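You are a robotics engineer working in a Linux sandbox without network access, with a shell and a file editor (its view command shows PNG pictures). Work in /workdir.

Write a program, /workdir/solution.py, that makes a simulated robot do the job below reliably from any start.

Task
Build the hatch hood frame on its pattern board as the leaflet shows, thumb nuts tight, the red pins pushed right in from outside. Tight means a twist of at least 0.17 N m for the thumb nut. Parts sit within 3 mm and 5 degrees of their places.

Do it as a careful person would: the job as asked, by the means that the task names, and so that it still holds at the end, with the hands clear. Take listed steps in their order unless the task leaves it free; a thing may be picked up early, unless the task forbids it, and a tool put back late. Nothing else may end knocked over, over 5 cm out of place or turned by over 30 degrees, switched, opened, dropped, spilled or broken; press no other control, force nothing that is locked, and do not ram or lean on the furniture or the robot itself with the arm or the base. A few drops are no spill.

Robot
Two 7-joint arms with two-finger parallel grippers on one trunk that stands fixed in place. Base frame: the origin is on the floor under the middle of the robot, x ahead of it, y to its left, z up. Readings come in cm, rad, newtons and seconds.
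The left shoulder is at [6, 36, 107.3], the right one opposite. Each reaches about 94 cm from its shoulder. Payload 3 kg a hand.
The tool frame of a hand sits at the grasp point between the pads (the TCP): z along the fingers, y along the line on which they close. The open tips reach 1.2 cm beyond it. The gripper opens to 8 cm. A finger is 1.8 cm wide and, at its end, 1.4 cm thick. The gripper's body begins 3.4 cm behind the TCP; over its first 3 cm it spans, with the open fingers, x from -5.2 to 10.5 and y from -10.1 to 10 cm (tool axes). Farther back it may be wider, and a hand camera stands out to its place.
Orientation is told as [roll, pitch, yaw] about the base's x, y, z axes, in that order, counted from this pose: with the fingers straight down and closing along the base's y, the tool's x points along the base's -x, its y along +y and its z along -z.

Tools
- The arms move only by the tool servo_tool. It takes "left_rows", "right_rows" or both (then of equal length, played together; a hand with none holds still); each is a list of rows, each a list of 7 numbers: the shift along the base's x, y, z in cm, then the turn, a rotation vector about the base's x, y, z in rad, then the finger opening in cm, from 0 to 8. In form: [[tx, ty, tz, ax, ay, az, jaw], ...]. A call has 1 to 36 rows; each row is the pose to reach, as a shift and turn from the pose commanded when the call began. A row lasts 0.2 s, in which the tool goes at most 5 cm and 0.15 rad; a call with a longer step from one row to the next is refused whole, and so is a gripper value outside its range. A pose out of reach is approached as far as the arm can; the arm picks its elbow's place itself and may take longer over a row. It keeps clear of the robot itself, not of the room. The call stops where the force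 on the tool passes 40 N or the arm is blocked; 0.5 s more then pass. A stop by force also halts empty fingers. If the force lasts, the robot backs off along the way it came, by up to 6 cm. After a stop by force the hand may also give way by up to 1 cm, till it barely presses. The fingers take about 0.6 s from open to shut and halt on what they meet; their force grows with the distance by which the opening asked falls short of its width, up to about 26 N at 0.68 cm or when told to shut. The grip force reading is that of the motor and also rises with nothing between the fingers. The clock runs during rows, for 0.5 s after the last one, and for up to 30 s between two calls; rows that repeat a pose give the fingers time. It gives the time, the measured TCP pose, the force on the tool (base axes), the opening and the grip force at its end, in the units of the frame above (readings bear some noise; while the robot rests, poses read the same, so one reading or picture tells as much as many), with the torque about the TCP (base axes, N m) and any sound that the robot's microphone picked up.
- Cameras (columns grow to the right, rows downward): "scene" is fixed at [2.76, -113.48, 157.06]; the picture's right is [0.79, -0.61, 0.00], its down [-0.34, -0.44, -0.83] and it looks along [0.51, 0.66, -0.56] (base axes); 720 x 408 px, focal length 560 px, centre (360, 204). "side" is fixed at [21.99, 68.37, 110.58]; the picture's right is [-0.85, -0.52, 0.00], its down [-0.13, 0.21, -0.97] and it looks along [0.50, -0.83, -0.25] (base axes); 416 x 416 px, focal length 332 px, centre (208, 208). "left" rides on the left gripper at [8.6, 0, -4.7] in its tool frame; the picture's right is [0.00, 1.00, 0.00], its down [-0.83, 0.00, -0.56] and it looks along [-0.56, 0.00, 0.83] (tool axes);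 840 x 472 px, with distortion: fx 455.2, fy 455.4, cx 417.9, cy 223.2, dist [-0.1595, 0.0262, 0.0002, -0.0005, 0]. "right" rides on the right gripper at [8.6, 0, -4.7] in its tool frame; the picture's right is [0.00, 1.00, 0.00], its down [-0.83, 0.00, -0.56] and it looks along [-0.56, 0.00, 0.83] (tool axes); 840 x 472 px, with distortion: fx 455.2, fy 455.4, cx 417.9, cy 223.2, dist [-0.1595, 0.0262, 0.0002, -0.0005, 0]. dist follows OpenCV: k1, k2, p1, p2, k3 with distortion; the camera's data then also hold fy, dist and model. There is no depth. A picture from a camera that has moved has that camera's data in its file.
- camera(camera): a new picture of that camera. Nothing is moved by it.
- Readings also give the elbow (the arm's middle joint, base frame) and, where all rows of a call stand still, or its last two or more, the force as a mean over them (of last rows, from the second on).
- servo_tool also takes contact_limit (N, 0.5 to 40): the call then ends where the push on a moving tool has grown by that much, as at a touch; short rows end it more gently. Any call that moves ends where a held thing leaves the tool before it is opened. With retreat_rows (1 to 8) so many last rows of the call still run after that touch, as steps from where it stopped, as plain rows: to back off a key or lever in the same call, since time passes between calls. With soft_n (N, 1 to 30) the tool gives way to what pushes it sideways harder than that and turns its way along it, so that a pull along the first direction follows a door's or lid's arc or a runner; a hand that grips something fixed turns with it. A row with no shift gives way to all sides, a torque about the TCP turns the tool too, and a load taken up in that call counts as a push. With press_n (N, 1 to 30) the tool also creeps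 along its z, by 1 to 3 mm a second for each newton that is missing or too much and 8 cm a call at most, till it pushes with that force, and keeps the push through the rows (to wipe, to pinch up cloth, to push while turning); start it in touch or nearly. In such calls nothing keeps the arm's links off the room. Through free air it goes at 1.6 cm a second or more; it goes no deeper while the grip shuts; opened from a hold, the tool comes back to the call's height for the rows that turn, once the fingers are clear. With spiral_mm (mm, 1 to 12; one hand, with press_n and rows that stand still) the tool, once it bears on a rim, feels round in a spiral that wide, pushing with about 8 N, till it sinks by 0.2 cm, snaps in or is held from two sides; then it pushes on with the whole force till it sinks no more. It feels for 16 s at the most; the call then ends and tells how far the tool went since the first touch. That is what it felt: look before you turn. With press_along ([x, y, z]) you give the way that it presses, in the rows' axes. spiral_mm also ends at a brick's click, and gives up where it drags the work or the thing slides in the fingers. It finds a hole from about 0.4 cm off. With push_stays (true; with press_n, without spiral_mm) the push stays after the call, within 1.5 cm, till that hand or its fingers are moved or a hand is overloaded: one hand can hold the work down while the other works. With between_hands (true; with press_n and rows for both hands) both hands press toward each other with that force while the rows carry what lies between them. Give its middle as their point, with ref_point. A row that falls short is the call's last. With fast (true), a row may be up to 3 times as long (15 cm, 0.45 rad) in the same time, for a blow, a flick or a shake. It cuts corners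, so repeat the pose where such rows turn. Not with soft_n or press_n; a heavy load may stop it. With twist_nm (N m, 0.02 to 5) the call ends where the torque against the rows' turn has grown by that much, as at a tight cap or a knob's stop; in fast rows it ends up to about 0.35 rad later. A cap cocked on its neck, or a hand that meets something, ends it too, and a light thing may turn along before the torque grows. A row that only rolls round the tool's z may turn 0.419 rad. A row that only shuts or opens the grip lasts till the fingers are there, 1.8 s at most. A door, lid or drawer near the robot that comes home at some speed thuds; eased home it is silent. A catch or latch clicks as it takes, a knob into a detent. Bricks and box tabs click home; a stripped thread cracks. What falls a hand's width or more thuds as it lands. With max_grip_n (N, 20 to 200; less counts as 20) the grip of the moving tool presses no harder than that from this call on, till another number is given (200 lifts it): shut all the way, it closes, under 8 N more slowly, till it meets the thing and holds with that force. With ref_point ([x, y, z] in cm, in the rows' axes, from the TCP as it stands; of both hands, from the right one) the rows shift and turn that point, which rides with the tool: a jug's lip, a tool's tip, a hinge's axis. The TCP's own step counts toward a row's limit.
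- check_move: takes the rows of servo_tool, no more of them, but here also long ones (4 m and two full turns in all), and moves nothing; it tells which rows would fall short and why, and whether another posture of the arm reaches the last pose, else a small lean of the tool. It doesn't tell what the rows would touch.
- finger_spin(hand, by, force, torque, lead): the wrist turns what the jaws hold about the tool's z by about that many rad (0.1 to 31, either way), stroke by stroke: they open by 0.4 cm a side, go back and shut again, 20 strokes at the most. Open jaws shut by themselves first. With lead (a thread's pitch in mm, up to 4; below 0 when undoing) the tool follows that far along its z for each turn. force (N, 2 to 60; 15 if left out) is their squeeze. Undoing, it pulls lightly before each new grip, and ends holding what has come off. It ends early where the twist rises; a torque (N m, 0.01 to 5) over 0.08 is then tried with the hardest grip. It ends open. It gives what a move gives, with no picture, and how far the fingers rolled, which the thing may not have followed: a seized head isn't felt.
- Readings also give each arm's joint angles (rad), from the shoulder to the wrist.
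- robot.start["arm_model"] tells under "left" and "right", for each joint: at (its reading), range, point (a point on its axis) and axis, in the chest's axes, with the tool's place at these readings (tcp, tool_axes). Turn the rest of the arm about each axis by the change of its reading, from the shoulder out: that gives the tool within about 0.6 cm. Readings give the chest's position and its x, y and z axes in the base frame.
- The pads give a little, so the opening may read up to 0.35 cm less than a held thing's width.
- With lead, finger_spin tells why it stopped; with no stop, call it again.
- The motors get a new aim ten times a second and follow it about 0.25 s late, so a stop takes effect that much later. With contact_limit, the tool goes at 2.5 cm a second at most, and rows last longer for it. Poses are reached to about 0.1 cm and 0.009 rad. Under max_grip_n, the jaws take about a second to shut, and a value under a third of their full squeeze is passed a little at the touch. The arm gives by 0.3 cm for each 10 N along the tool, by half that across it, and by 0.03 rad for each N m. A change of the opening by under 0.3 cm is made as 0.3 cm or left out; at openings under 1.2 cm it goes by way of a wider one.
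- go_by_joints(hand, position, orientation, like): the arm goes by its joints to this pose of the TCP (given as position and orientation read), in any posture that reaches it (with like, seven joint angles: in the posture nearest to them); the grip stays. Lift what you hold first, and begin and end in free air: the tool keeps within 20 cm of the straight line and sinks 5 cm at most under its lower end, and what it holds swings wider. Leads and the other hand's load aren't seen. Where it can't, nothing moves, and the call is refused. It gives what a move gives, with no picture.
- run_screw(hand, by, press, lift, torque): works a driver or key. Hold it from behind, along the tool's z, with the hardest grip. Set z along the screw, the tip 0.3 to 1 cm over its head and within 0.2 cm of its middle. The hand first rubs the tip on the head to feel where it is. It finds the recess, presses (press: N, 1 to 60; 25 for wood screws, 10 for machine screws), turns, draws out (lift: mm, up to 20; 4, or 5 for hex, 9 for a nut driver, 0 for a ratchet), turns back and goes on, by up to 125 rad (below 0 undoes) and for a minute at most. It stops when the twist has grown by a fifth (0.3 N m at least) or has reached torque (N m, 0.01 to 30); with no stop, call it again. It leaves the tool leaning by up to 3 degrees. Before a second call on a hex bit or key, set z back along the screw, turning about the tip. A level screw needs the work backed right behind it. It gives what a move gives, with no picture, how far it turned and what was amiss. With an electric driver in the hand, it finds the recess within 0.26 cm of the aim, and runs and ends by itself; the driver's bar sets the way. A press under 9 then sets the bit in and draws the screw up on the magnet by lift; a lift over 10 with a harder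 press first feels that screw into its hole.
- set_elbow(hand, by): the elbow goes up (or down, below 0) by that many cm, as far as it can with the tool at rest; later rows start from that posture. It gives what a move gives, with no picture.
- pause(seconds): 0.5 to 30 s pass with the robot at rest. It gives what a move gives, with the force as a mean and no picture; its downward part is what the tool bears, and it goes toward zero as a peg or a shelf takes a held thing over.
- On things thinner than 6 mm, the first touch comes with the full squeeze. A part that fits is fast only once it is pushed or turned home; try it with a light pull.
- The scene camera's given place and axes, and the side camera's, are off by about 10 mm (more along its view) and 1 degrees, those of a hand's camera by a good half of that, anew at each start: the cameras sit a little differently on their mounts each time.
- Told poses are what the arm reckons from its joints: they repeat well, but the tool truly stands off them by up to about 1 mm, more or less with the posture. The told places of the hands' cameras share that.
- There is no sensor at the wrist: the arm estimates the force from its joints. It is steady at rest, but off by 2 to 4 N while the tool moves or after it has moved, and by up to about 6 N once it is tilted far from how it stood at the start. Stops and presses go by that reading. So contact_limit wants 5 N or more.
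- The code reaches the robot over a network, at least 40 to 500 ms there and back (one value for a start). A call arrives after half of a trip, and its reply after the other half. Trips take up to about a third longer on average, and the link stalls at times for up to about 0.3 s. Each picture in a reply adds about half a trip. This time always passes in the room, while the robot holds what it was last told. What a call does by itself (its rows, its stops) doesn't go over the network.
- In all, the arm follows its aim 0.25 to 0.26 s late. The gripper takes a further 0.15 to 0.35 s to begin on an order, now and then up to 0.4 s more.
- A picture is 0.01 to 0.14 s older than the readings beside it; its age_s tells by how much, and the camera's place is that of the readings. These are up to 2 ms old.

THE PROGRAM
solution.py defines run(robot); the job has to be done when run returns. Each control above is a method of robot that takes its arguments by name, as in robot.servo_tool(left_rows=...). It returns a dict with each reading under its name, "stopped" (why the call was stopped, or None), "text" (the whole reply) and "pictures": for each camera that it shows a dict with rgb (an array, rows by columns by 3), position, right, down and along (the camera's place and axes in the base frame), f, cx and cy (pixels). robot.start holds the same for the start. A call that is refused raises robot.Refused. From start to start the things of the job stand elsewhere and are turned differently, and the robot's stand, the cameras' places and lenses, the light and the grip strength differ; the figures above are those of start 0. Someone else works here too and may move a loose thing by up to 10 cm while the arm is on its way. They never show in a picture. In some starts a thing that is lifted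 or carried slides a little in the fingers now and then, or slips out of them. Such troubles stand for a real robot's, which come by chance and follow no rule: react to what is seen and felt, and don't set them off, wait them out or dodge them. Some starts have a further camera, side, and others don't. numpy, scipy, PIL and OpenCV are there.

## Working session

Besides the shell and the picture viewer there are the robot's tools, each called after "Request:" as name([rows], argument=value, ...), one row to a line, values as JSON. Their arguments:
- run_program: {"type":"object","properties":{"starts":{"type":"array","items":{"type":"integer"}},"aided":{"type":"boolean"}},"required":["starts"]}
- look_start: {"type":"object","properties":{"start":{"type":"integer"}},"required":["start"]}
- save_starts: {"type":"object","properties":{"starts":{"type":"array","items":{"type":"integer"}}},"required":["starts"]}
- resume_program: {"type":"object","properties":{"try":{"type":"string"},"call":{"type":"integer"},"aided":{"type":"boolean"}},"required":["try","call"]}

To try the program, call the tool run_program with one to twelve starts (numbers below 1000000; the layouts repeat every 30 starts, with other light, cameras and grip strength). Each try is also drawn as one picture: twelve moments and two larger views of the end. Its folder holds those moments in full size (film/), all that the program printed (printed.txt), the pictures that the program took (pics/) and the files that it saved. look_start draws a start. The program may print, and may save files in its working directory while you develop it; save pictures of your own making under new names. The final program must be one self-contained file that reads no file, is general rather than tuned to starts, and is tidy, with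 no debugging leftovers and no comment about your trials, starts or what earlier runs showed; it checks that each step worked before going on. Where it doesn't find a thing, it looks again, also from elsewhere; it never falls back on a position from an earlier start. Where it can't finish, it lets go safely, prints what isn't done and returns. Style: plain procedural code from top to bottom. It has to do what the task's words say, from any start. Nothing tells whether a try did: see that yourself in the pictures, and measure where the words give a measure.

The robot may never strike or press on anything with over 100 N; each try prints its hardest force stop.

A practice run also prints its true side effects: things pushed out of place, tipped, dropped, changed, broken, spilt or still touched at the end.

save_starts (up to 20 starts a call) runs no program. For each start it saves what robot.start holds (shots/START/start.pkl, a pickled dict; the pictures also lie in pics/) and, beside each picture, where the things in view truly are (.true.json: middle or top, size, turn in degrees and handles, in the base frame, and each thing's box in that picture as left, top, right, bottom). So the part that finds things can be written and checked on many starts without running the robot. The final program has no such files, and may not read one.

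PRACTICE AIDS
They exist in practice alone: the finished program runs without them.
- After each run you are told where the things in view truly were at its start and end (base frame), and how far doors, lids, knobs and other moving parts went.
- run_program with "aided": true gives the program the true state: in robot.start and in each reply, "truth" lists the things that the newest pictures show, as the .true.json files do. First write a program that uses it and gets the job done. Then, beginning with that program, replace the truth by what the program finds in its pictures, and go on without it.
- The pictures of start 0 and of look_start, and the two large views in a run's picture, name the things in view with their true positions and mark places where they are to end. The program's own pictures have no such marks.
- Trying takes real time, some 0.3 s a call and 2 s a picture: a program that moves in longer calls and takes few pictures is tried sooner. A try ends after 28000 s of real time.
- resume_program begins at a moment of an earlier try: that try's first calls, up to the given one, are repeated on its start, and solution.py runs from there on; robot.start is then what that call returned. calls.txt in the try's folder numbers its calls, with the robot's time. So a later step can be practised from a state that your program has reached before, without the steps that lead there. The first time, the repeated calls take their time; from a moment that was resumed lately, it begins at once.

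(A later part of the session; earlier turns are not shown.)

```bash
cd /workdir && cat src/1_shapes.py src/2_vision.py
```

```text
"""Builds the hatch hood frame: pads, deck mounts, thumb nuts, bows, pins and battens.

Parts are found and measured by fitting their edges in the pictures of the hand cameras.
Lengths are in cm, angles in rad, and poses are 4 x 4 matrices in the base frame.
"""
import itertools

import cv2
import numpy as np
from numpy import pi
from numpy.linalg import inv, norm
from scipy.spatial.transform import Rotation

X, Y, Z = np.eye(3)
HANDS = ("right", "left")
OTHER = {"right": "left", "left": "right"}


# ---------------------------------------------------------------- poses

def unit(v):
    return v / np.sqrt((v * v).sum(-1, keepdims=True) + 1e-18)


def cross(a, b):
    """As np.cross, but quicker."""
    a, b = np.asarray(a).T, np.asarray(b).T
    return np.array([a[1] * b[2] - a[2] * b[1], a[2] * b[0] - a[0] * b[2], a[0] * b[1] - a[1] * b[0]]).T


def rigid(shift=(0, 0, 0), turn=(0, 0, 0)):
    pose = np.eye(4)
    pose[:3, :3] = cv2.Rodrigues(np.array(turn, float))[0]
    pose[:3, 3] = shift
    return pose


def flat(x, y, z, yaw=0.0):
    return rigid((x, y, z), (0, 0, yaw))


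def frame(origin, z_axis, y_hint=None):
    """The pose at origin with this z axis and its y axis nearest to the hint."""
    z = unit(np.array(z_axis, float))
    if y_hint is None:
        y_hint = Y if abs(z[1]) < 0.9 else X
    x = unit(cross(y_hint, z))
    pose = np.eye(4)
    pose[:3] = np.array([x, cross(z, x), z, origin]).T
    return pose


def shifted(pose, shift):
    return rigid(shift) @ pose


def turned(pose, turn, about):
    return rigid(about) @ rigid(turn=turn) @ rigid(-np.asarray(about)) @ pose


def transform(pose, points):
    return np.asarray(points, float) @ pose[:3, :3].T + pose[:3, 3]


def turn_between(start, end):
    return Rotation.from_matrix(end[:3, :3] @ start[:3, :3].T).as_rotvec()


def between_poses(a, b, share):
    return shifted(turned(a, share * turn_between(a, b), a[:3, 3]), share * (b[:3, 3] - a[:3, 3]))


def distance(a, b):
    return norm(a[:3, 3] - b[:3, 3])


def yaw_of(pose):
    return np.arctan2(pose[1, 0], pose[0, 0])


def wrap(angle):
    return (angle + pi) % (2 * pi) - pi


# ---------------------------------------------------------------- shapes
# A shape holds edge samples (point, tangent, the normals of both faces, and a signed radius
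# where the edge is the contour of a rod) and solids (pose, half sizes, round or not).

def shape(edges=(), solids=()):
    return {"edges": np.vstack([np.zeros((0, 13)), *edges]), "solids": list(solids)}


def join(*shapes):
    return shape([s["edges"] for s in shapes], [solid for s in shapes for solid in s["solids"]])


def placed(pose, body):
    edges = body["edges"].copy()
    edges[:, :12] = (edges[:, :12].reshape(-1, 3) @ pose[:3, :3].T).reshape(-1, 12)
    edges[:, :3] += pose[:3, 3]
    return shape([edges], [(pose @ at, half, is_round) for at, half, is_round in body["solids"]])


def segment(a, b, face, other_face, radius=0.0):
    a, b = np.array(a, float), np.array(b, float)
    length = norm(b - a)
    count = int(max(1, min(length / 0.14, 12), length / 0.4))
    points = a + np.outer((np.arange(count) + 0.5) / count, b - a)
    return np.c_[points, np.tile(np.r_[unit(b - a), face, other_face, radius], (count, 1))]


def circle(centre, axis, radius, walled=False):
    at = frame(centre, axis)
    angles = np.linspace(0, 2 * pi, int(max(24, 30 * radius)), endpoint=False)
    radial = np.outer(np.cos(angles), at[:3, 0]) + np.outer(np.sin(angles), at[:3, 1])
    face = np.tile(at[:3, 2], (len(angles), 1))
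    return np.c_[at[:3, 3] + radius * radial, cross(face, radial), face,
                 radial if walled else face, 0 * angles]


def prism_edges(corners, z0, z1):
    corners = np.array(corners, float)
    following = np.roll(corners, -1, axis=0)
    sides = unit(cross(np.c_[following - corners, np.zeros(len(corners))], Z))
    edges = []
    for k, (a, b) in enumerate(zip(corners, following)):
        edges += [segment([*a, z0], [*a, z1], sides[k - 1], sides[k]),
                  segment([*a, z1], [*b, z1], sides[k], Z),
                  segment([*a, z0], [*b, z0], sides[k], -Z)]
    return edges


def box_solid(xs, ys, zs):
    low, high = np.sort([xs, ys, zs], axis=1).T
    return rigid((low + high) / 2), (high - low) / 2, False


def rod_solid(a, b, radius):
    a, b = np.array(a, float), np.array(b, float)
    return frame((a + b) / 2, b - a), np.array([radius, radius, norm(b - a) / 2]), True


def box(xs, ys, zs):
    (x0, x1), (y0, y1) = sorted(xs), sorted(ys)
    return shape(prism_edges([(x0, y0), (x1, y0), (x1, y1), (x0, y1)], *zs), [box_solid(xs, ys, zs)])


def rod(a, b, radius, caps=(False, True)):
    axis = np.subtract(b, a)
    edges = [segment(a, b, Z, Z, side * radius) for side in (1, -1)]
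    edges += [circle(end, side * axis, radius, walled=True)
              for end, side, shown in zip((a, b), (-1, 1), caps) if shown]
    return shape(edges, [rod_solid(a, b, radius)])


def hole(centre, axis, radius):
    return shape([circle(centre, axis, radius)])


def surface_points(body, step=0.45):
    """Points all over the solids of a shape, to keep the arms away from."""
    clouds = []
    for at, half, is_round in body["solids"]:
        spacing = max(step, np.sort(half)[1] / 16)
        grid = np.stack(np.meshgrid(*[np.linspace(-1, 1, int(2 * h / spacing) + 2) for h in half]), -1)
        grid = grid[np.abs(grid).max(-1) == 1]
        if is_round:
            grid[:, :2] = unit(grid[:, :2]) * np.abs(grid[:, :2]).max(1, keepdims=True)
        clouds.append(transform(at, grid * half))
    return np.vstack(clouds)


# ---------------------------------------------------------------- the kit

SIGNS = (1, -1)
CORNERS = list(itertools.product(SIGNS, SIGNS))
BOARD_THICKNESS, PAD_THICKNESS, PLATE_THICKNESS = 1.2, 1.2, 0.5
STUD_X, STUD_Y, STUD_HEIGHT = 5.8, 13.0, 3.0
FORK_OFFSET, FORK_HALF_WIDTH, PIN_HEIGHT = 5.2, 0.94, 2.2
BOW_HEIGHT, PEG_SPACING = 15.0, 5.5
NUT_HEIGHT, PIN_LENGTH, PIN_RADIUS = 2.0, 2.38, 0.74


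def board_shape():
    pieces = [box((-13.5, 13.5), (-17, 17), (-BOARD_THICKNESS, 0))]
    for grow in (-0.06, 0.06):
        line = [(sx * 8.19 + (1.48 + grow) * np.cos(a), sy * 7.98 + (1.48 + grow) * np.sin(a), 0)
                for k, (sx, sy) in enumerate([(1, 1), (-1, 1), (-1, -1), (1, -1)])
                for a in np.linspace(k * pi / 2, (k + 1) * pi / 2, 5)]
        pieces.append(shape([segment(line[k - 1], line[k], Z, Z) for k in range(len(line))]))
    for sx, sy in CORNERS:
        x, y = sx * STUD_X, sy * STUD_Y
        pieces += [hole((sx * 12.2, sy * 9.0, 0.02), Z, 0.39), rod((x, y, 0), (x, y, STUD_HEIGHT), 0.26)]
    return join(*pieces)


def pad_shape():
    top = PAD_THICKNESS
    return join(box((-13.2, 13.2), (-1.8, 1.8), (0, top)),
                *[hole((s * STUD_X, 0, top), Z, 0.345) for s in SIGNS],
                *[rod((s * 8.3, 0, top), (s * 8.3, 0, 1.9), 0.25) for s in SIGNS])


def mount_shape():
    """The origin lies under the stud hole, and x points to the fork."""
    top, fork = PLATE_THICKNESS, FORK_OFFSET
    pieces = [box((-1.4, 6.8), (-1.4, 1.4), (0, top)), hole((0, 0, top), Z, 0.345), hole((2.5, 0, top), Z, 0.345)]
    for s in SIGNS:
        pieces += [box((fork - 1.36, fork + 1.36), (s * 0.47, s * FORK_HALF_WIDTH), (top, 3.28)),
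                   box((fork + s * 1.06, fork + s * 1.36), (-0.47, 0.47), (top, 1.6)),
                   hole((fork, s * FORK_HALF_WIDTH, PIN_HEIGHT), s * Y, 0.36),
                   hole((fork, s * 0.47, PIN_HEIGHT), -s * Y, 0.36)]
    return join(*pieces)


def nut_shape():
    knob, bore = rod((0, 0, 0.8), (0, 0, NUT_HEIGHT), 1.16, caps=(True, True)), NUT_HEIGHT - 0.1
    return join(shape([knob["edges"]], [rod_solid((0, 0, 0.8), (0, 0, bore), 1.16)]), rod((0, 0, 0), (0, 0, 0.8), 0.72, caps=(True, False)),
                hole((0, 0, NUT_HEIGHT), Z, 0.42), hole((0, 0, bore), Z, 0.32))


def bow_shape():
    """The origin lies midway between the feet, and y runs from foot to foot."""
    bend, top = 5.0, BOW_HEIGHT
    pieces = [rod((0, bend - STUD_Y, top), (0, STUD_Y - bend, top), 1.09, caps=(False, False))]
    for s in SIGNS:
        y = s * STUD_Y
        arc = [(0, y - s * bend * (1 - np.cos(a)), top - bend * (1 - np.sin(a))) for a in np.linspace(0, pi / 2, 11)]
        line = [(0, y, 6.4)] + arc
        pieces += [rod(a, b, 1.09, caps=(False, False)) for a, b in zip(line, line[1:])]
        pieces += [rod((0, y, 3.85), (0, y, 6.35), 1.39), box((-1, 1), (y - 0.4, y + 0.4), (0, 3.2)),
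                   hole((0, y + 0.4, 1.7), Y, 0.36), hole((0, y - 0.4, 1.7), -Y, 0.36)]
    pieces += [rod((0, k * PEG_SPACING, top + 1.1), (0, k * PEG_SPACING, top + 2.55), 0.27) for k in (-1, 0, 1)]
    return join(*pieces)


def pin_shape():
    """The origin lies on the face of the collar, and x points to the tip."""
    octagon = [(0.8 * np.cos(a), 0.8 * np.sin(a)) for a in np.arange(0.5, 8) * pi / 4]
    along_x = frame((0, 0, 0), X, Z)
    pieces = [rod((0, 0, 0), (PIN_LENGTH, 0, 0), 0.25), rod((-1.0, 0, 0), (-0.31, 0, 0), 0.545, caps=(False, False))]
    for back, front in ((-0.31, 0.0), (-2.55, -1.0)):
        solid = rod_solid((0, 0, back), (0, 0, front), PIN_RADIUS - 0.02)
        pieces.append(placed(along_x, shape(prism_edges(octagon, back, front), [solid])))
    return join(*pieces)


def batten_shape():
    return join(box((-12.8, 12.8), (-1, 1), (0, 1.05)), *[hole((s * 11, 0, 1.05), Z, 0.395) for s in SIGNS])


def rack_shape():
    pieces = [box((-15.0, 15.0), (-5.66, 5.66), (0, 0.8))]
    for sx, sy in CORNERS:
        pieces += [box((sx * 11.9, sx * 14.1), (sy * 1.89, sy * 5.31), (0.8, 2.6)),
                   hole((sx * 6.0, sy * 4.46, 0.82), Z, 0.39)]
    return join(*pieces)


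def weight_shape():
    """The red weight, which is no part of the job."""
    return join(rod((0, 0, 0), (0, 0, 1.4), 3.7, caps=(True, True)), rod((0, 0, 1.4), (0, 0, 3.8), 1.1), rod((0, 0, 3.8), (0, 0, 5.4), 1.5))


def leaflet_shape():
    """The leaning leaflet, from its lower edge."""
    return placed(rigid(turn=0.53 * Y), box((0, 0.6), (-21.2, 21.2), (0, 31.5)))


SHAPES = {"board": board_shape(), "pad": pad_shape(), "mount": mount_shape(), "nut": nut_shape(),
          "bow": bow_shape(), "pin": pin_shape(), "batten": batten_shape(), "rack": rack_shape(), "weight": weight_shape(),
          "leaflet": leaflet_shape(), "unseen": join(*[box((-20, 20), (s * 28, s * 55), (0, 19)) for s in SIGNS])}
CLOUDS = {kind: surface_points(body) for kind, body in SHAPES.items()}


# ---------------------------------------------------------------- edges in pictures
# A view holds a picture, its gradients, its lens, the camera's pose ("eye") and the solids of
# the robot that may hide things ("arms").

def make_view(picture):
    image = cv2.GaussianBlur(picture["rgb"].astype(np.float32), (0, 0), 0.7)
    axes = Rotation.from_matrix(np.column_stack([picture[k] for k in ("right", "down", "along")]))
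    told = rigid(picture["position"], axes.as_rotvec())
    return {"image": np.rint(image).astype(np.uint8), "told": told, "eye": told, "arms": [],
            "gradients": [cv2.Scharr(image, -1, dx, 1 - dx).astype(np.int16) for dx in (1, 0)],
            "focal": np.array([picture["f"], picture.get("fy", picture["f"])]),
            "centre": np.array([picture["cx"], picture["cy"]]),
            "dist": np.array(picture.get("dist", np.zeros(5)), float)}


def project(view, points):
    """Pixels of points that are given in the camera's frame."""
    depth = np.maximum(points[..., 2], 0.5)
    x, y = np.clip(points[..., 0] / depth, -3, 3), np.clip(points[..., 1] / depth, -3, 3)
    k1, k2, p1, p2, k3 = view["dist"]
    r = x * x + y * y
    gain = 1 + r * (k1 + r * (k2 + r * k3))
    bent = np.stack([x * gain + 2 * p1 * x * y + p2 * (r + 2 * x * x),
                     y * gain + 2 * p2 * x * y + p1 * (r + 2 * y * y)], -1)
    return bent * view["focal"] + view["centre"]


def in_picture(view, points, border=4):
    pixels = project(view, points)
    size = np.array(view["image"].shape[1::-1])
    return (points[..., 2] > 1) & (pixels > border).all(-1) & (pixels < size - border).all(-1)


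def sample(image, pixels):
    pixels = pixels.astype(np.float32)
    return cv2.remap(image, pixels[..., 0], pixels[..., 1], cv2.INTER_CUBIC, borderMode=cv2.BORDER_REPLICATE).astype(np.float32)


def hidden(points, eye, solids, grow):
    """Which points have one of the solids between them and the eye."""
    result = np.zeros(len(points), bool)
    if not solids or not len(points):
        return result
    sight = unit(points - eye)
    for at, half, is_round in solids:
        middle = at[:3, 3] - eye
        near = np.flatnonzero(~result & (middle @ middle - (sight @ middle) ** 2 < (norm(half) + 0.3) ** 2))
        if not len(near):
            continue
        start = (points[near] - at[:3, 3]) @ at[:3, :3]
        way = (eye - points[near]) @ at[:3, :3] + 1e-9
        limits = np.array([(s * (half + grow) - start) / way for s in SIGNS])
        enter, leave = limits.min(0).max(1), limits.max(0).min(1)
        if is_round:
            a, b = (way[:, :2] ** 2).sum(1), (start[:, :2] * way[:, :2]).sum(1)
            root = np.sqrt(np.maximum(b * b - a * ((start[:, :2] ** 2).sum(1) - (half[0] + grow) ** 2), 0))
            enter, leave = np.maximum(enter, (-b - root) / a), np.minimum(leave, (-b + root) / a)
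        result[near] = np.maximum(enter, 0.03 / norm(way, axis=1) * (grow > 0)) < np.minimum(leave, 1)
    return result


def outline(body, eye):
    """Points and tangents of the edges that a shape shows to an eye in its own frame."""
    edges = body["edges"]
    points, tangents, radius = edges[:, :3].copy(), edges[:, 3:6], edges[:, 12:]
    sight = eye - points
    facing = ((sight * edges[:, 6:9]).sum(1) > 0) | ((sight * edges[:, 9:12]).sum(1) > 0) | (radius[:, 0] != 0)
    across = sight - tangents * (sight * tangents).sum(1, keepdims=True)
    ratio = np.minimum(np.abs(radius) / np.maximum(norm(across, axis=1, keepdims=True), 1e-6), 1)
    points += np.abs(radius) * ratio * unit(across) + radius * np.sqrt(1 - ratio ** 2) * cross(tangents, unit(across))
    facing &= norm(across, axis=1) > 0.15 * norm(sight, axis=1)
    points, tangents = points[facing], tangents[facing]
    free = ~hidden(points, eye, body["solids"], -0.03)
    return points[free], tangents[free]


def visible_edges(view, body, pose, blockers):
    """The outline of a shape, in its own frame, without what the picture misses or other things hide."""
    to_camera = inv(view["eye"]) @ pose
    points, tangents = outline(body, inv(to_camera)[:3, 3])
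    keep = np.flatnonzero(in_picture(view, transform(to_camera, points)))
    world, eye = transform(pose, points[keep]), view["eye"][:3, 3]
    keep = keep[~(hidden(world, eye, view["arms"], 0.08) | hidden(world, eye, blockers, -0.08))]
    keep = keep[np.linspace(0, len(keep) - 1, min(len(keep), 700)).astype(int)]
    return points[keep], tangents[keep]


def edge_candidates(view, points, tangents, reach):
    """Across each expected edge: the normal in the picture, and the offset and strength of the edges there."""
    pixels = project(view, points)
    along = unit(project(view, points + 0.01 * tangents) - pixels)
    normal = along[:, ::-1] * (-1, 1)
    steps = np.arange(-reach - 1, reach + 2.0)
    line = pixels[:, None] + steps[:, None] * normal[:, None]
    gx, gy = (sum(sample(g, line + k * along[:, None]) for k in (-1.5, 0, 1.5)) / 96 for g in view["gradients"])
    across, lengthwise = (((gx * d[:, :1, None] + gy * d[:, 1:, None]) ** 2).mean(2) for d in (normal, along))
    strength = np.maximum(across - 3 * lengthwise, 0) / (across + lengthwise + 9)
    before, here, after = (np.log(across[:, k:k + len(steps) - 2] + 1e-3) for k in range(3))
    peak = (here >= before) & (here > after)
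    offsets = steps[1:-1] + peak * 0.5 * (before - after) / np.minimum(before - 2 * here + after, -1e-6)
    return normal, offsets, strength[:, 1:-1] * peak


def settle(x, jacobian, offsets, strength, widths):
    """Draws the parameters to the nearest edges, ever more narrowly. Returns them and each point's match."""
    rows = np.arange(len(offsets))
    for width in widths:
        misses = offsets - (jacobian @ x)[:, None]
        weights = strength / (1 + (misses / width) ** 2) ** 2
        best = weights.argmax(1)
        weighted = jacobian.T * weights[rows, best] / (2.0 + width ** 2)
        x = np.linalg.solve(weighted @ jacobian + np.eye(len(x)), weighted @ offsets[rows, best])
    return x, (strength * np.exp(-0.5 * ((offsets - (jacobian @ x)[:, None]) / 1.1) ** 2)).max(1)


def promising_starts(jacobian, offsets, strength, reach):
    """Among random parameters, a few distinct ones that put the outline near many edges."""
    trials = np.random.default_rng(0).normal(size=(2500, jacobian.shape[1]))
    nearness = cv2.GaussianBlur(cv2.dilate(strength.astype(np.float32), np.ones((1, 1 + 2 * (reach // 12 + 1)))), (5, 1), 0)
    nearness = np.pad(nearness, ((0, 0), (1, 1)))
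    rows = np.arange(0, len(offsets), 1 + len(offsets) // 500)
    shifts = trials @ jacobian[rows].T + offsets[rows, reach]
    columns = np.clip(np.rint(shifts - 2 * offsets[rows, reach]).astype(int) + reach + 1, 0, 2 * reach + 2)
    starts = []
    for k in np.argsort(-nearness[rows, columns].sum(1))[:80]:
        if len(starts) < 8 and all(np.abs(shifts[k] - shifts[j]).mean() > 0.08 * reach for j in starts):
            starts.append(k)
    return list(trials[starts])


def fit(body, views, place, spread, blockers=()):
    """Finds the parameters that lay a shape's outline on the edges in the views.

    place(parameters) gives the shape's pose as each view has it; the parameters are expected
    within about spread of zero. Also returns the share of the outline that met an edge, and
    the number of outline points in sight.
    """
    spread = np.array(spread, float)
    x, match = np.zeros(len(spread)), np.zeros(0)
    for stage in range(3):
        def to_cameras(at):
            return [inv(view["eye"]) @ pose for view, pose in zip(views, place(at * spread))]

        poses, nudged = to_cameras(x), [to_cameras(x + 0.01 * e) for e in np.eye(len(x))]
        seen = []
        for k, view in enumerate(views):
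            points, tangents = visible_edges(view, body, view["eye"] @ poses[k], blockers)
            if len(points) >= 5:
                here = transform(poses[k], points)
                flow = [project(view, transform(other[k], points)) - project(view, here) for other in nudged]
                seen.append((view, here, tangents @ poses[k][:3, :3].T, np.stack(flow, -1) / 0.01))
        if not seen:
            return x * spread, 0.0, 0
        typical = np.median(np.concatenate([norm(flow, axis=(1, 2)) for *_, flow in seen]))
        reach = int(np.clip(2.2 * typical, 5, (60, 9, 5)[stage]))
        found = [edge_candidates(view, points, tangents, reach) for view, points, tangents, _ in seen]
        jacobian = np.vstack([np.einsum("ni,nik->nk", f[0], s[3]) for f, s in zip(found, seen)])
        offsets, strength = (np.vstack([f[k] for f in found]) for k in (1, 2))
        offsets += (jacobian @ x)[:, None]
        fine = [2.0, 1.5, 1.2, 1.0, 1.0]
        results = [settle(x, jacobian, offsets, strength, fine)]
        if stage < 2:
            results.append(settle(x, jacobian, offsets, strength, [*np.geomspace(reach, 2.5, 7), *fine]))
        if stage == 0 and reach > 5:
            results += [settle(start, jacobian, offsets, strength, [2 + reach / 10, 2.5, *fine])
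                        for start in promising_starts(jacobian, offsets, strength, reach)]
        x, match = max(results, key=lambda r: r[1].sum() - 0.3 * r[0] @ r[0])
    return x * spread, float(match.mean()), len(match)


def fit_pose(body, views, guess, spread, blockers=(), axes=np.eye(4)):
    """Refines a pose by shifts along, and turns about, axes that are given in the shape's own frame."""
    free = np.flatnonzero(spread)

    def pose_for(values):
        change = np.zeros(6)
        change[free] = values
        return guess @ axes @ rigid(change[:3], change[3:]) @ inv(axes)

    values, quality, count = fit(body, views, lambda v: [pose_for(v)] * len(views), np.array(spread)[free], blockers)
    return pose_for(values), quality, count


# ---------------------------------------------------------------- searching the bench

def edge_map(views, area, height, scale):
    """The edges that the views agree on at one height, seen from above, by their doubled angle."""
    xs, ys = (np.arange(low, high, 1 / scale) for low, high in area)
    grid = np.stack(np.meshgrid(xs, ys, [height], indexing="ij"), -1)[:, :, 0]
    total, weight = np.zeros((len(xs), len(ys), 2), np.float32), np.zeros((len(xs), len(ys)), np.float32)
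    for view in views:
        points = transform(inv(view["eye"]), grid)
        coarse = grid[::4, ::4]
        free = ~hidden(coarse.reshape(-1, 3), view["eye"][:3, 3], view["arms"], 0.3).reshape(coarse.shape[:2])
        usable = in_picture(view, points) & np.kron(free, np.ones((4, 4), bool))[:len(xs), :len(ys)]
        usable = cv2.erode(usable.astype(np.float32), np.ones((3, 3))) * np.minimum(1, (40 / norm(points, axis=2)) ** 3)
        image = sample(view["image"], project(view, points))
        gx, gy = (cv2.Scharr(image, -1, dx, 1 - dx, scale=1 / 32) for dx in (0, 1))
        xx, yy, xy = (gx * gx).mean(2), (gy * gy).mean(2), (gx * gy).mean(2)
        total += np.dstack([xx - yy, 2 * xy]) * (usable / (xx + yy + 60))[..., None]
        weight += usable
    return total / np.maximum(weight, 0.5)[..., None]


def search(body, views, area, base, yaws, count, scale=7):
    """The likeliest poses of a shape that rests at height base, with their scores."""
    points, tangents = outline(body, 1000 * Z)
    levels = np.round(points[:, 2], 1)
    common = [z for z in np.unique(levels) if np.mean(levels == z) > 0.15]
    maps = {z: edge_map(views, area, base + z, scale) for z in common}
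    half = int(norm(points[:, :2], axis=1).max() * scale) + 2
    best, which = -np.inf, 0
    for number, yaw in enumerate(yaws):
        score = 0
        for z in common:
            cells = np.rint(transform(flat(0, 0, 0, yaw), points[levels == z])[:, :2] * scale).astype(int) + half
            doubled = 2 * (np.arctan2(tangents[levels == z, 1], tangents[levels == z, 0]) + yaw + pi / 2)
            for k, wave in enumerate((np.cos, np.sin)):
                kernel = np.zeros((2 * half + 1, 2 * half + 1), np.float32)
                np.add.at(kernel, tuple(cells.T), wave(doubled))
                score = score + cv2.filter2D(maps[z][..., k], -1, kernel, borderType=cv2.BORDER_CONSTANT)
        score /= np.isin(levels, common).sum()
        best, which = np.maximum(best, score), np.where(score > best, number, which)
    found = []
    for _ in range(count):
        i, j = np.unravel_index(best.argmax(), best.shape)
        found.append((flat(area[0][0] + i / scale, area[1][0] + j / scale, base, yaws[which[i, j]]), float(best[i, j])))
        cv2.circle(best, (int(j), int(i)), int(1.2 * scale), -1, -1)
    return found
```

```bash
cd /workdir && cat src/3_arms.py src/4_moves.py src/5_looking.py
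```

```text
# ---------------------------------------------------------------- the arms

SHOULDERS = {"right": np.array([6.0, -36.0, 107.3]), "left": np.array([6.0, 36.0, 107.3])}
UPPER_ARM, FOREARM, FOREARM_KINK, WRIST_BACK, WRIST_OFFSET = 32.66, 39.28, 0.212, 20.7, 8.8
LONGEST_SPAN = 71.4
ROLL_MIDDLE, ROLL_RANGE = {"right": 0.785, "left": -0.785}, 2.86
FINGERS_DOWN = rigid(turn=pi * Y)
CAMERA = frame((8.6, 0, -4.75), (-0.5624, 0, 0.8269)) @ flat(0, 0, 0, pi / 2)
CAMERA_SOLIDS = [rod_solid((2.8, 0, -9.3), (8.6, 0, -6.9), 0.7), (CAMERA @ rigid(-1.05 * Z), np.array([1.5, 1.45, 1.15]), False)]
HAND_SOLIDS = {hand: [box_solid((-2.2, 2.2), (-10.1, 10.1), (-6.5, -3.4)), box_solid((-3.2, 3.2), (-10.2, 10.2), (-10.8, -6.5)),
                      box_solid((-5.2, -2.2), (-1.7, 1.7), (-8.1, -4.5)), box_solid((-1, 1), (0, 13 * side), (-11.3, -9.5)),
                      box_solid((-2.5, 2.5), (0, -8.8 * side), (-15.5, -10.8)), rod_solid((0, 0, -10.8), (0, 0, -16), 4.5)]
               for hand, side in zip(HANDS, SIGNS)}


def hand_pose(position, yaw=0.0, lean=(0, 0, 0)):
    """A hand that points down with this yaw, and is then leaned by a turn about a level axis."""
    return rigid(position, lean) @ flat(0, 0, 0, yaw) @ FINGERS_DOWN


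def posture(hand, pose):
    """How the arm stands with its forearm untwisted: elbow, wrist frame, span of the arm, roll of the hand, bend of the wrist."""
    shoulder, fingers = SHOULDERS[hand], pose[:3, 2]
    to_flange = pose[:3, 3] - WRIST_BACK * fingers - shoulder
    out = unit(to_flange - fingers * (to_flange @ fingers))
    wrist = shoulder + to_flange - WRIST_OFFSET * out
    span, line = norm(wrist - shoulder), unit(wrist - shoulder)
    along = min((span ** 2 + UPPER_ARM ** 2 - FOREARM ** 2) / (2 * span), UPPER_ARM)
    elbow = shoulder + along * line - np.sqrt(UPPER_ARM ** 2 - along ** 2) * unit(fingers - line * (fingers @ line))
    roll = ROLL_MIDDLE[hand] + wrap(np.arctan2(-out @ pose[:3, 1], -out @ pose[:3, 0]) - ROLL_MIDDLE[hand])
    bend = np.arctan2((wrist - elbow) @ out, (wrist - elbow) @ fingers) - FOREARM_KINK
    return elbow, frame(wrist, fingers, cross(out, fingers)), span, roll, bend


def reachable(hand, pose, spare=0.0):
    _, wrist, span, roll, bend = posture(hand, pose)
    return (26 < span < LONGEST_SPAN - spare and abs(roll - ROLL_MIDDLE[hand]) < ROLL_RANGE - 0.2 - 0.2 * spare
            and bend > -0.3 and abs(wrist[2, 1]) < 0.88 - 0.1 * spare and wrist[2, 0] > -0.9)


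def finger_solids(opening):
    return [box_solid((-width, width), (s * opening / 2, s * (opening / 2 + thickness)), zs) for s in SIGNS
            for width, thickness, zs in ((0.9, 1.4, (-0.5, 1.2)), (1.0, 2.0, (-1.8, -0.5)), (1.05, 2.6, (-3.4, -1.8)))]


def arm_solids(hand, pose):
    """The solids from the gripper's body up to the elbow."""
    elbow, wrist, *_ = posture(hand, pose)
    centre, side, back = wrist[:3, 3], wrist[:3, 1], unit(elbow - wrist[:3, 3])
    housing = box_solid((-13.2, 0), (-4.6, 4.6), (-8.2, 5.1))
    return [(pose @ at, half, is_round) for at, half, is_round in HAND_SOLIDS[hand] + CAMERA_SOLIDS] + [
        (wrist @ housing[0], *housing[1:]), rod_solid(centre - 5.6 * side, centre + 12.5 * side, 5.4),
        rod_solid(centre + 8.5 * side, centre + 5 * side + 20 * back, 4.2), rod_solid(centre + 14 * back, elbow, 6.5)]


def gap(solids, points, limit=3.0):
    """The least distance from the points to the solids, if under the limit; below zero for a point inside."""
    centres = np.array([at[:3, 3] for at, _, _ in solids])
    radii = np.array([norm(half) for _, half, _ in solids]) + limit
    if len(points):
        points = points[cv2.inRange(points[None], (centres - radii[:, None]).min(0), (centres + radii[:, None]).max(0))[0] > 0]
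    near = (points ** 2).sum(1) - 2 * centres @ points.T < (radii ** 2 - (centres ** 2).sum(1))[:, None]
    for (at, half, is_round), mask in zip(solids, near):
        if mask.any():
            local = np.abs((points[mask] - at[:3, 3]) @ at[:3, :3])
            if is_round:
                local[:, 0], local[:, 1] = np.hypot(local[:, 0], local[:, 1]), -9
            beyond = local - half
            limit = min(limit, (norm(np.maximum(beyond, 0), axis=1) + np.minimum(beyond.max(1), 0)).min())
    return limit


def lowest(solids):
    return min(at[2, 3] - (np.hypot(*at[2, :2]) * half[0] + abs(at[2, 2]) * half[2] if is_round else np.abs(at[2, :3]) @ half)
               for at, half, is_round in solids)


def yaw_and_lean(hand, pose):
    """The arguments of hand_pose for this pose, with the yaw counted within the range of the wrist."""
    axis = cross(-Z, pose[:3, 2])
    lean = unit(axis) * np.arctan2(norm(axis), -pose[2, 2])
    yaw = yaw_of(rigid(turn=-lean) @ pose @ FINGERS_DOWN)
    x, y, _ = pose[:3, 3] - SHOULDERS[hand]
    expected = np.arctan2(y, x) + posture(hand, pose)[3]
    return expected + wrap(yaw - expected), lean


def between(hand, start, end, step, turn):
    """Poses from start, which is left out, to end, at most step and turn apart."""
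    (yaw0, lean0), (yaw1, lean1) = yaw_and_lean(hand, start), yaw_and_lean(hand, end)
    count = int(max(distance(start, end) / step, (abs(yaw1 - yaw0) + norm(lean1 - lean0)) / turn)) + 1
    return [hand_pose(start[:3, 3] + t * (end[:3, 3] - start[:3, 3]), yaw0 + t * (yaw1 - yaw0), lean0 + t * (lean1 - lean0))
            for t in np.arange(1, count + 1) / count]


# ---------------------------------------------------------------- moving

rig = {}  # the robot, its latest readings, and for each hand its pose, its opening, its load and its camera's true place


def reading(hand, name):
    return np.array(rig["readings"][f"{hand}_{name}"], float)


def read_pose(hand):
    turn = Rotation.from_euler("xyz", reading(hand, "orientation")).as_rotvec()
    return rigid(reading(hand, "position"), turn) @ FINGERS_DOWN


def tool(hand):
    return rig["pose"][hand]


def command(name, **arguments):
    """Calls the robot. The coarse pose readings replace the expected poses only where they clearly differ."""
    reply = getattr(rig["robot"], name)(**arguments)
    rig["readings"].update(reply)
    for hand in HANDS:
        read = read_pose(hand)
        if distance(read, tool(hand)) > 0.25 or norm(turn_between(read, tool(hand))) > 0.015:
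            rig["pose"][hand] = read
    return reply


def play(hand, poses, **options):
    """Runs the hand through the poses, a row for each. Returns why it stopped, or None."""
    for k in range(0, len(poses), 36):
        start, batch = tool(hand), poses[k:k + 36]
        rows = [[*(pose[:3, 3] - start[:3, 3]), *turn_between(start, pose), rig["opening"][hand]] for pose in batch]
        rig["pose"][hand] = batch[-1]
        stopped = command("servo_tool", **{f"{hand}_rows": np.round(rows, 4).tolist()}, **options)["stopped"]
        if stopped:
            rig["pose"][hand] = read_pose(hand)
            return stopped
    return None


def move(hand, *targets, step=3.0, turn=0.12, **options):
    """Straight moves from target to target."""
    poses = [tool(hand)]
    for target in targets:
        if not np.allclose(poses[-1], target):
            poses += between(hand, poses[-1], target, step, turn)
    return play(hand, poses[1:] + poses[-1:], **options)


def set_fingers(hand, opening, **options):
    rig["opening"][hand] = opening
    play(hand, [tool(hand)] * 3, **options)
    return float(reading(hand, "finger_gap"))


# ---------------------------------------------------------------- keeping clear

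things = []  # what stands on the bench: kind, pose, and whether it has been built in
bench = {}  # the height of the top, and the board


class Trouble(Exception):
    """A step did not work."""


def robot_solids(hand, pose, opening):
    return [(pose @ at, half, is_round) for at, half, is_round in finger_solids(opening)] + arm_solids(hand, pose)


def clouds(left_out=None):
    """Points on all things but one."""
    return np.vstack([transform(thing["pose"], CLOUDS[thing["kind"]]) for thing in things if thing is not left_out])


def obstacles(hand, left_out=None):
    """Points on the things and on the other arm."""
    other = OTHER[hand]
    return np.vstack([clouds(left_out), surface_points(shape(solids=robot_solids(other, tool(other), rig["opening"][other])), 2.0)])


def room(hand, pose, opening, points, load=()):
    """The room that is left round the arm, beyond a margin that grows from the fingers to the elbow."""
    solids = robot_solids(hand, pose, opening)
    groups = [(solids[:6], 0.05), (solids[6:-4], 0.35), (solids[-4:], 1.3)]
    if load:
        groups.append(([(pose @ at, half, is_round) for at, half, is_round in load], 0.0))
    return min(min(gap(group, points), lowest(group) - bench["top"]) - margin for group, margin in groups)


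def within_reach(hand, pose):
    """The pose, drawn toward the shoulder as far as the arm needs."""
    inward = unit((SHOULDERS[hand] - pose[:3, 3]) * (1, 1, 0))
    return shifted(pose, inward * 1.2 * max(0.0, posture(hand, pose)[2] - LONGEST_SPAN + 0.5))


def route(hand, start, goal, opening, points, load=(), fussy=True):
    """The corners of a free way from start to goal, or None. If fussy, it is the best one for length and room."""
    ends = [(pose, room(hand, pose, opening, points, load)) for pose in (start, goal)]
    known = {}

    def tightness(pose):
        key = pose.round(3).tobytes()
        if key not in known:
            left = room(hand, pose, opening, points, load) if reachable(hand, pose, -0.6) else -np.inf
            needed = min(0.3, *(min(there, 0.2) - 0.2 + 0.03 * distance(pose, end) for end, there in ends))
            too_low = bench["top"] + min(8.0, *(0.5 * distance(pose, end) for end, _ in ends)) - pose[2, 3]
            known[key] = np.inf if left < needed else max(0.0, 1.2 - left) ** 2 + 0.02 * max(0.0, too_low)
        return known[key]

    def cost_of(way, limit):
        cost = 0.04 * sum(map(distance, way, way[1:]))
        for a, b in zip(way, way[1:]):
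            for pose in between(hand, a, b, 1.5, 0.12) if cost < limit and not np.allclose(a, b) else ():
                cost += tightness(pose) if cost < limit else 0
        return cost

    def exits(pose):
        sideways = [shifted(pose, 7 * side) for side in (-X, X, -Y, Y)]
        return [pose, *sorted(sideways, key=lambda out: cost_of([pose, out, within_reach(hand, shifted(out, 12 * Z))], np.inf))[:2]]

    ways = [[start, goal]]
    for first, last, lift in itertools.product(exits(start), exits(goal), (0, 1.5, 3, 5, 7.5, 11, 15, 19, 24)):
        height = max(start[2, 3], goal[2, 3]) + lift
        if height < bench["top"] + 42:
            tops = [within_reach(hand, shifted(pose, (height - pose[2, 3]) * Z)) for pose in (first, last)]
            ways.append([start, first, *tops, last, goal])
    least, best = np.inf, None
    for way in sorted(ways, key=lambda way: sum(map(distance, way, way[1:]))):
        cost = cost_of(way, least)
        if cost < least:
            least, best = cost - 0.2 if fussy else 0, way[1:]
    return best


def raise_elbow(hand):
    """The clearances are reckoned with the elbow up, so it is put back there once it has drifted."""
    if norm(reading(hand, "elbow") - posture(hand, tool(hand))[0]) > 5:
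        command("set_elbow", hand=hand, by=30)


def travel(hand, goal):
    """Takes the hand, with what it holds, to the goal by a free way."""
    held = rig["held"][hand]
    load = placed(held["in_hand"], SHAPES[held["kind"]])["solids"] if held else ()
    corners = route(hand, tool(hand), goal, float(reading(hand, "finger_gap")) if held else rig["opening"][hand], obstacles(hand, held), load)
    if corners is None:
        raise Trouble(f"there is no free way for the {hand} hand")
    stopped = move(hand, *corners, step=2.0 if held else 3.5)
    raise_elbow(hand)
    if stopped or distance(tool(hand), goal) > 0.4 or norm(turn_between(tool(hand), goal)) > 0.03:
        raise Trouble(f"the {hand} hand did not get through ({stopped})")


def parking_pose(hand):
    return hand_pose((42, 1.15 * SHOULDERS[hand][1], bench["top"] + 33))


def park(hand):
    if distance(tool(hand), parking_pose(hand)) > 1:
        travel(hand, parking_pose(hand))


# ---------------------------------------------------------------- looking

def view_from(hand, picture):
    view = make_view(picture)
    view["hand"], view["eye"] = hand, view["told"] @ rig["camera_error"][hand]
    own, other = (robot_solids(h, tool(h), float(reading(h, "finger_gap"))) for h in (hand, OTHER[hand]))
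    view["arms"] = own[:7] + other
    rig["view"][hand] = view
    return view


def look(hand):
    """A new view. The camera's told place is finer than the pose readings, so it also gives the hand's pose."""
    view = view_from(hand, command("camera", camera=hand)["pictures"][hand])
    offsets = rig["camera_offsets"][hand]
    offset = inv(read_pose(hand) @ CAMERA) @ view["told"]
    offsets.append(np.r_[offset[:3, 3], turn_between(np.eye(4), offset)])
    mean = np.mean(offsets[:12], axis=0)
    view["tool"] = view["told"] @ inv(CAMERA @ rigid(mean[:3], mean[3:]))
    rig["pose"][hand] = between_poses(tool(hand), view["tool"], 0.5)
    return view


def viewpoint(target, reach, yaw=0.0, lean=(0, 0, 0)):
    """The pose in which a hand's camera has the target in the middle of its picture, from that far."""
    pose = hand_pose((0, 0, 0), yaw, lean)
    return shifted(pose, np.asarray(target) - transform(pose @ CAMERA, reach * Z))


def calibrate(views, guess):
    """Finds the board, and how each hand's camera truly sits, from views of the board."""
    for spread in ([0.8, 0.8, 0.8, 0.025], [0.3, 0.3, 0.3, 0.01], [0.1, 0.1, 0.1, 0.004]):
        def split(x):
            errors = {hand: rig["camera_error"][hand] @ rigid(x[4 + 6 * k:7 + 6 * k], x[7 + 6 * k:10 + 6 * k])
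                      for k, hand in enumerate(HANDS)}
            return guess @ flat(*x[:4]), errors

        def place(x):
            pose, errors = split(x)
            return [view["eye"] @ inv(view["told"] @ errors[view["hand"]]) @ pose for view in views]

        camera_spread = 2 * ([spread[0]] * 3 + [spread[3] / 2] * 3)
        values, quality, _ = fit(SHAPES["board"], views, place, spread + camera_spread)
        guess, rig["camera_error"] = split(values)
        for view in views:
            view["eye"] = view["told"] @ rig["camera_error"][view["hand"]]
    return guess, quality


PAINTED = {"pad": [(x, y, PAD_THICKNESS) for x in (-11, -3, 0, 3, 11) for y in (-1, 1)],
           "batten": [(x, y, 1.05) for x in (-9, -5, 0, 5, 9) for y in (-0.5, 0.5)],
           "nut": [(0.7 * sx, 0.4 * sy, NUT_HEIGHT) for sx, sy in CORNERS],
           "pin": [(x, y, 0) for x in (-2.0, -1.5) for y in (-0.3, 0.3)],
           "mount": [(x, y, PLATE_THICKNESS) for x in (-0.8, 1.2) for y in (-0.8, 0.8)],
           "weight": [(1.9 * sx, 1.9 * sy, 1.4) for sx, sy in CORNERS]}
HOLES = {"pad": [(s * STUD_X, 0, PAD_THICKNESS) for s in SIGNS], "batten": [(s * 11, 0, 1.05) for s in SIGNS],
         "mount": [(x, 0, PLATE_THICKNESS) for x in (0, 2.5)]}
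COLOURS = {"pad": lambda r, g, b: (r > 1.25 * g) & (r < 2.3 * g) & (g > b),
           "batten": lambda r, g, b: (g > 140) & (b > 0.7 * r),
           "nut": lambda r, g, b: (g < 95) & (r < 1.4 * g),
           "pin": lambda r, g, b: (r > 1.8 * g) & (b > 0.75 * g),
           "weight": lambda r, g, b: (r > 1.8 * g) & (b > 0.75 * g),
           "mount": lambda r, g, b: (r < 1.5 * g) & (g < 1.3 * r) & (r < 1.7 * b)}


def solids_near(pose, *left_out):
    """The solids of the things that may hide something at this pose."""
    return [(thing["pose"] @ at, half, is_round) for thing in things
            if thing["kind"] not in ("board", "leaflet", "unseen") and not any(thing is one for one in left_out)
            and distance(thing["pose"], pose) < (40 if thing["kind"] == "bow" else 20)
            for at, half, is_round in SHAPES[thing["kind"]]["solids"]]


def colour_share(kind, views, pose, blockers):
    """The share of a few spots on a part that have its colour, times the share of its holes that look dark."""
    def colours(view, spots):
        spots = transform(pose, spots)
        seen = transform(inv(view["eye"]), spots)
        free = in_picture(view, seen) & ~hidden(spots, view["eye"][:3, 3], view["arms"] + blockers + own, 0.05)
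        return sample(view["image"], project(view, seen)[None])[0][free]

    if kind not in PAINTED:
        return 1.0
    own = [] if kind == "pin" else placed(pose @ rigid(-0.1 * Z), SHAPES[kind])["solids"]
    painted, dark = [], []
    for view in views:
        painted += list(COLOURS[kind](*colours(view, PAINTED[kind]).T))
        for centre in HOLES.get(kind, ()):
            spots = colours(view, np.add(centre, [(0, 0, 0), (0, 0.7, 0), (0, -0.7, 0)])).mean(1)
            dark += [spots[0] < 0.8 * spots[1:].min()] if len(spots) == 3 else []
    return np.mean(painted or 0) * np.mean(dark + [True])


def nearest_views(views, pose, count):
    """The views that show a place best."""
    def rank(view):
        seen = transform(inv(view["eye"]), pose[:3, 3])
        covered = hidden(pose[None, :3, 3], view["eye"][:3, 3], view["arms"], 0.5)[0]
        return norm(seen) * (1 if in_picture(view, seen, 25) and not covered else 3)
    return sorted(views, key=rank)[:count]


def resting_spread(kind):
    """How well the pose of a part that lies flat is known before it is measured."""
    return np.array([0.2, 0.2, 0.05, 0, 0, {"nut": 0, "pin": 0.06, "mount": 0.05}.get(kind, 0.015)])


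def rested(kind, pose):
    """The pose, set exactly on the bench or the board if it is nearly there."""
    bottom = pose[2, 3] - PIN_RADIUS * (kind == "pin")
    drop = min((level - bottom for level in (bench["top"], bench["board"][2, 3])), key=abs)
    return shifted(pose, drop * Z) if abs(drop) < 0.35 else pose


def candidates(kind, views, area, level, count, *left_out):
    """Places where a part of this kind may rest on a level, each with its quality, the best first."""
    yaws = {"nut": [0.0], "weight": [0.0], "pad": np.arange(-pi / 2, pi / 2, 0.02), "batten": np.arange(-pi / 2, pi / 2, 0.02),
            "rack": np.arange(-0.5, 0.5, 0.02)}.get(kind, np.arange(-pi, pi, 0.1))
    found = []
    for pose, _ in search(SHAPES[kind], views, area, level + PIN_RADIUS * (kind == "pin"), yaws, count):
        blockers, best = solids_near(pose, *left_out), nearest_views(views, pose, 4)
        if colour_share(kind, best, pose, blockers) > 0.1:
            pose, quality, seen = fit_pose(SHAPES[kind], best, pose, resting_spread(kind), blockers)
            found.append((quality * colour_share(kind, best, pose, blockers) * min(1, seen / 60), rested(kind, pose)))
    return sorted(found, key=lambda entry: -entry[0])
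```

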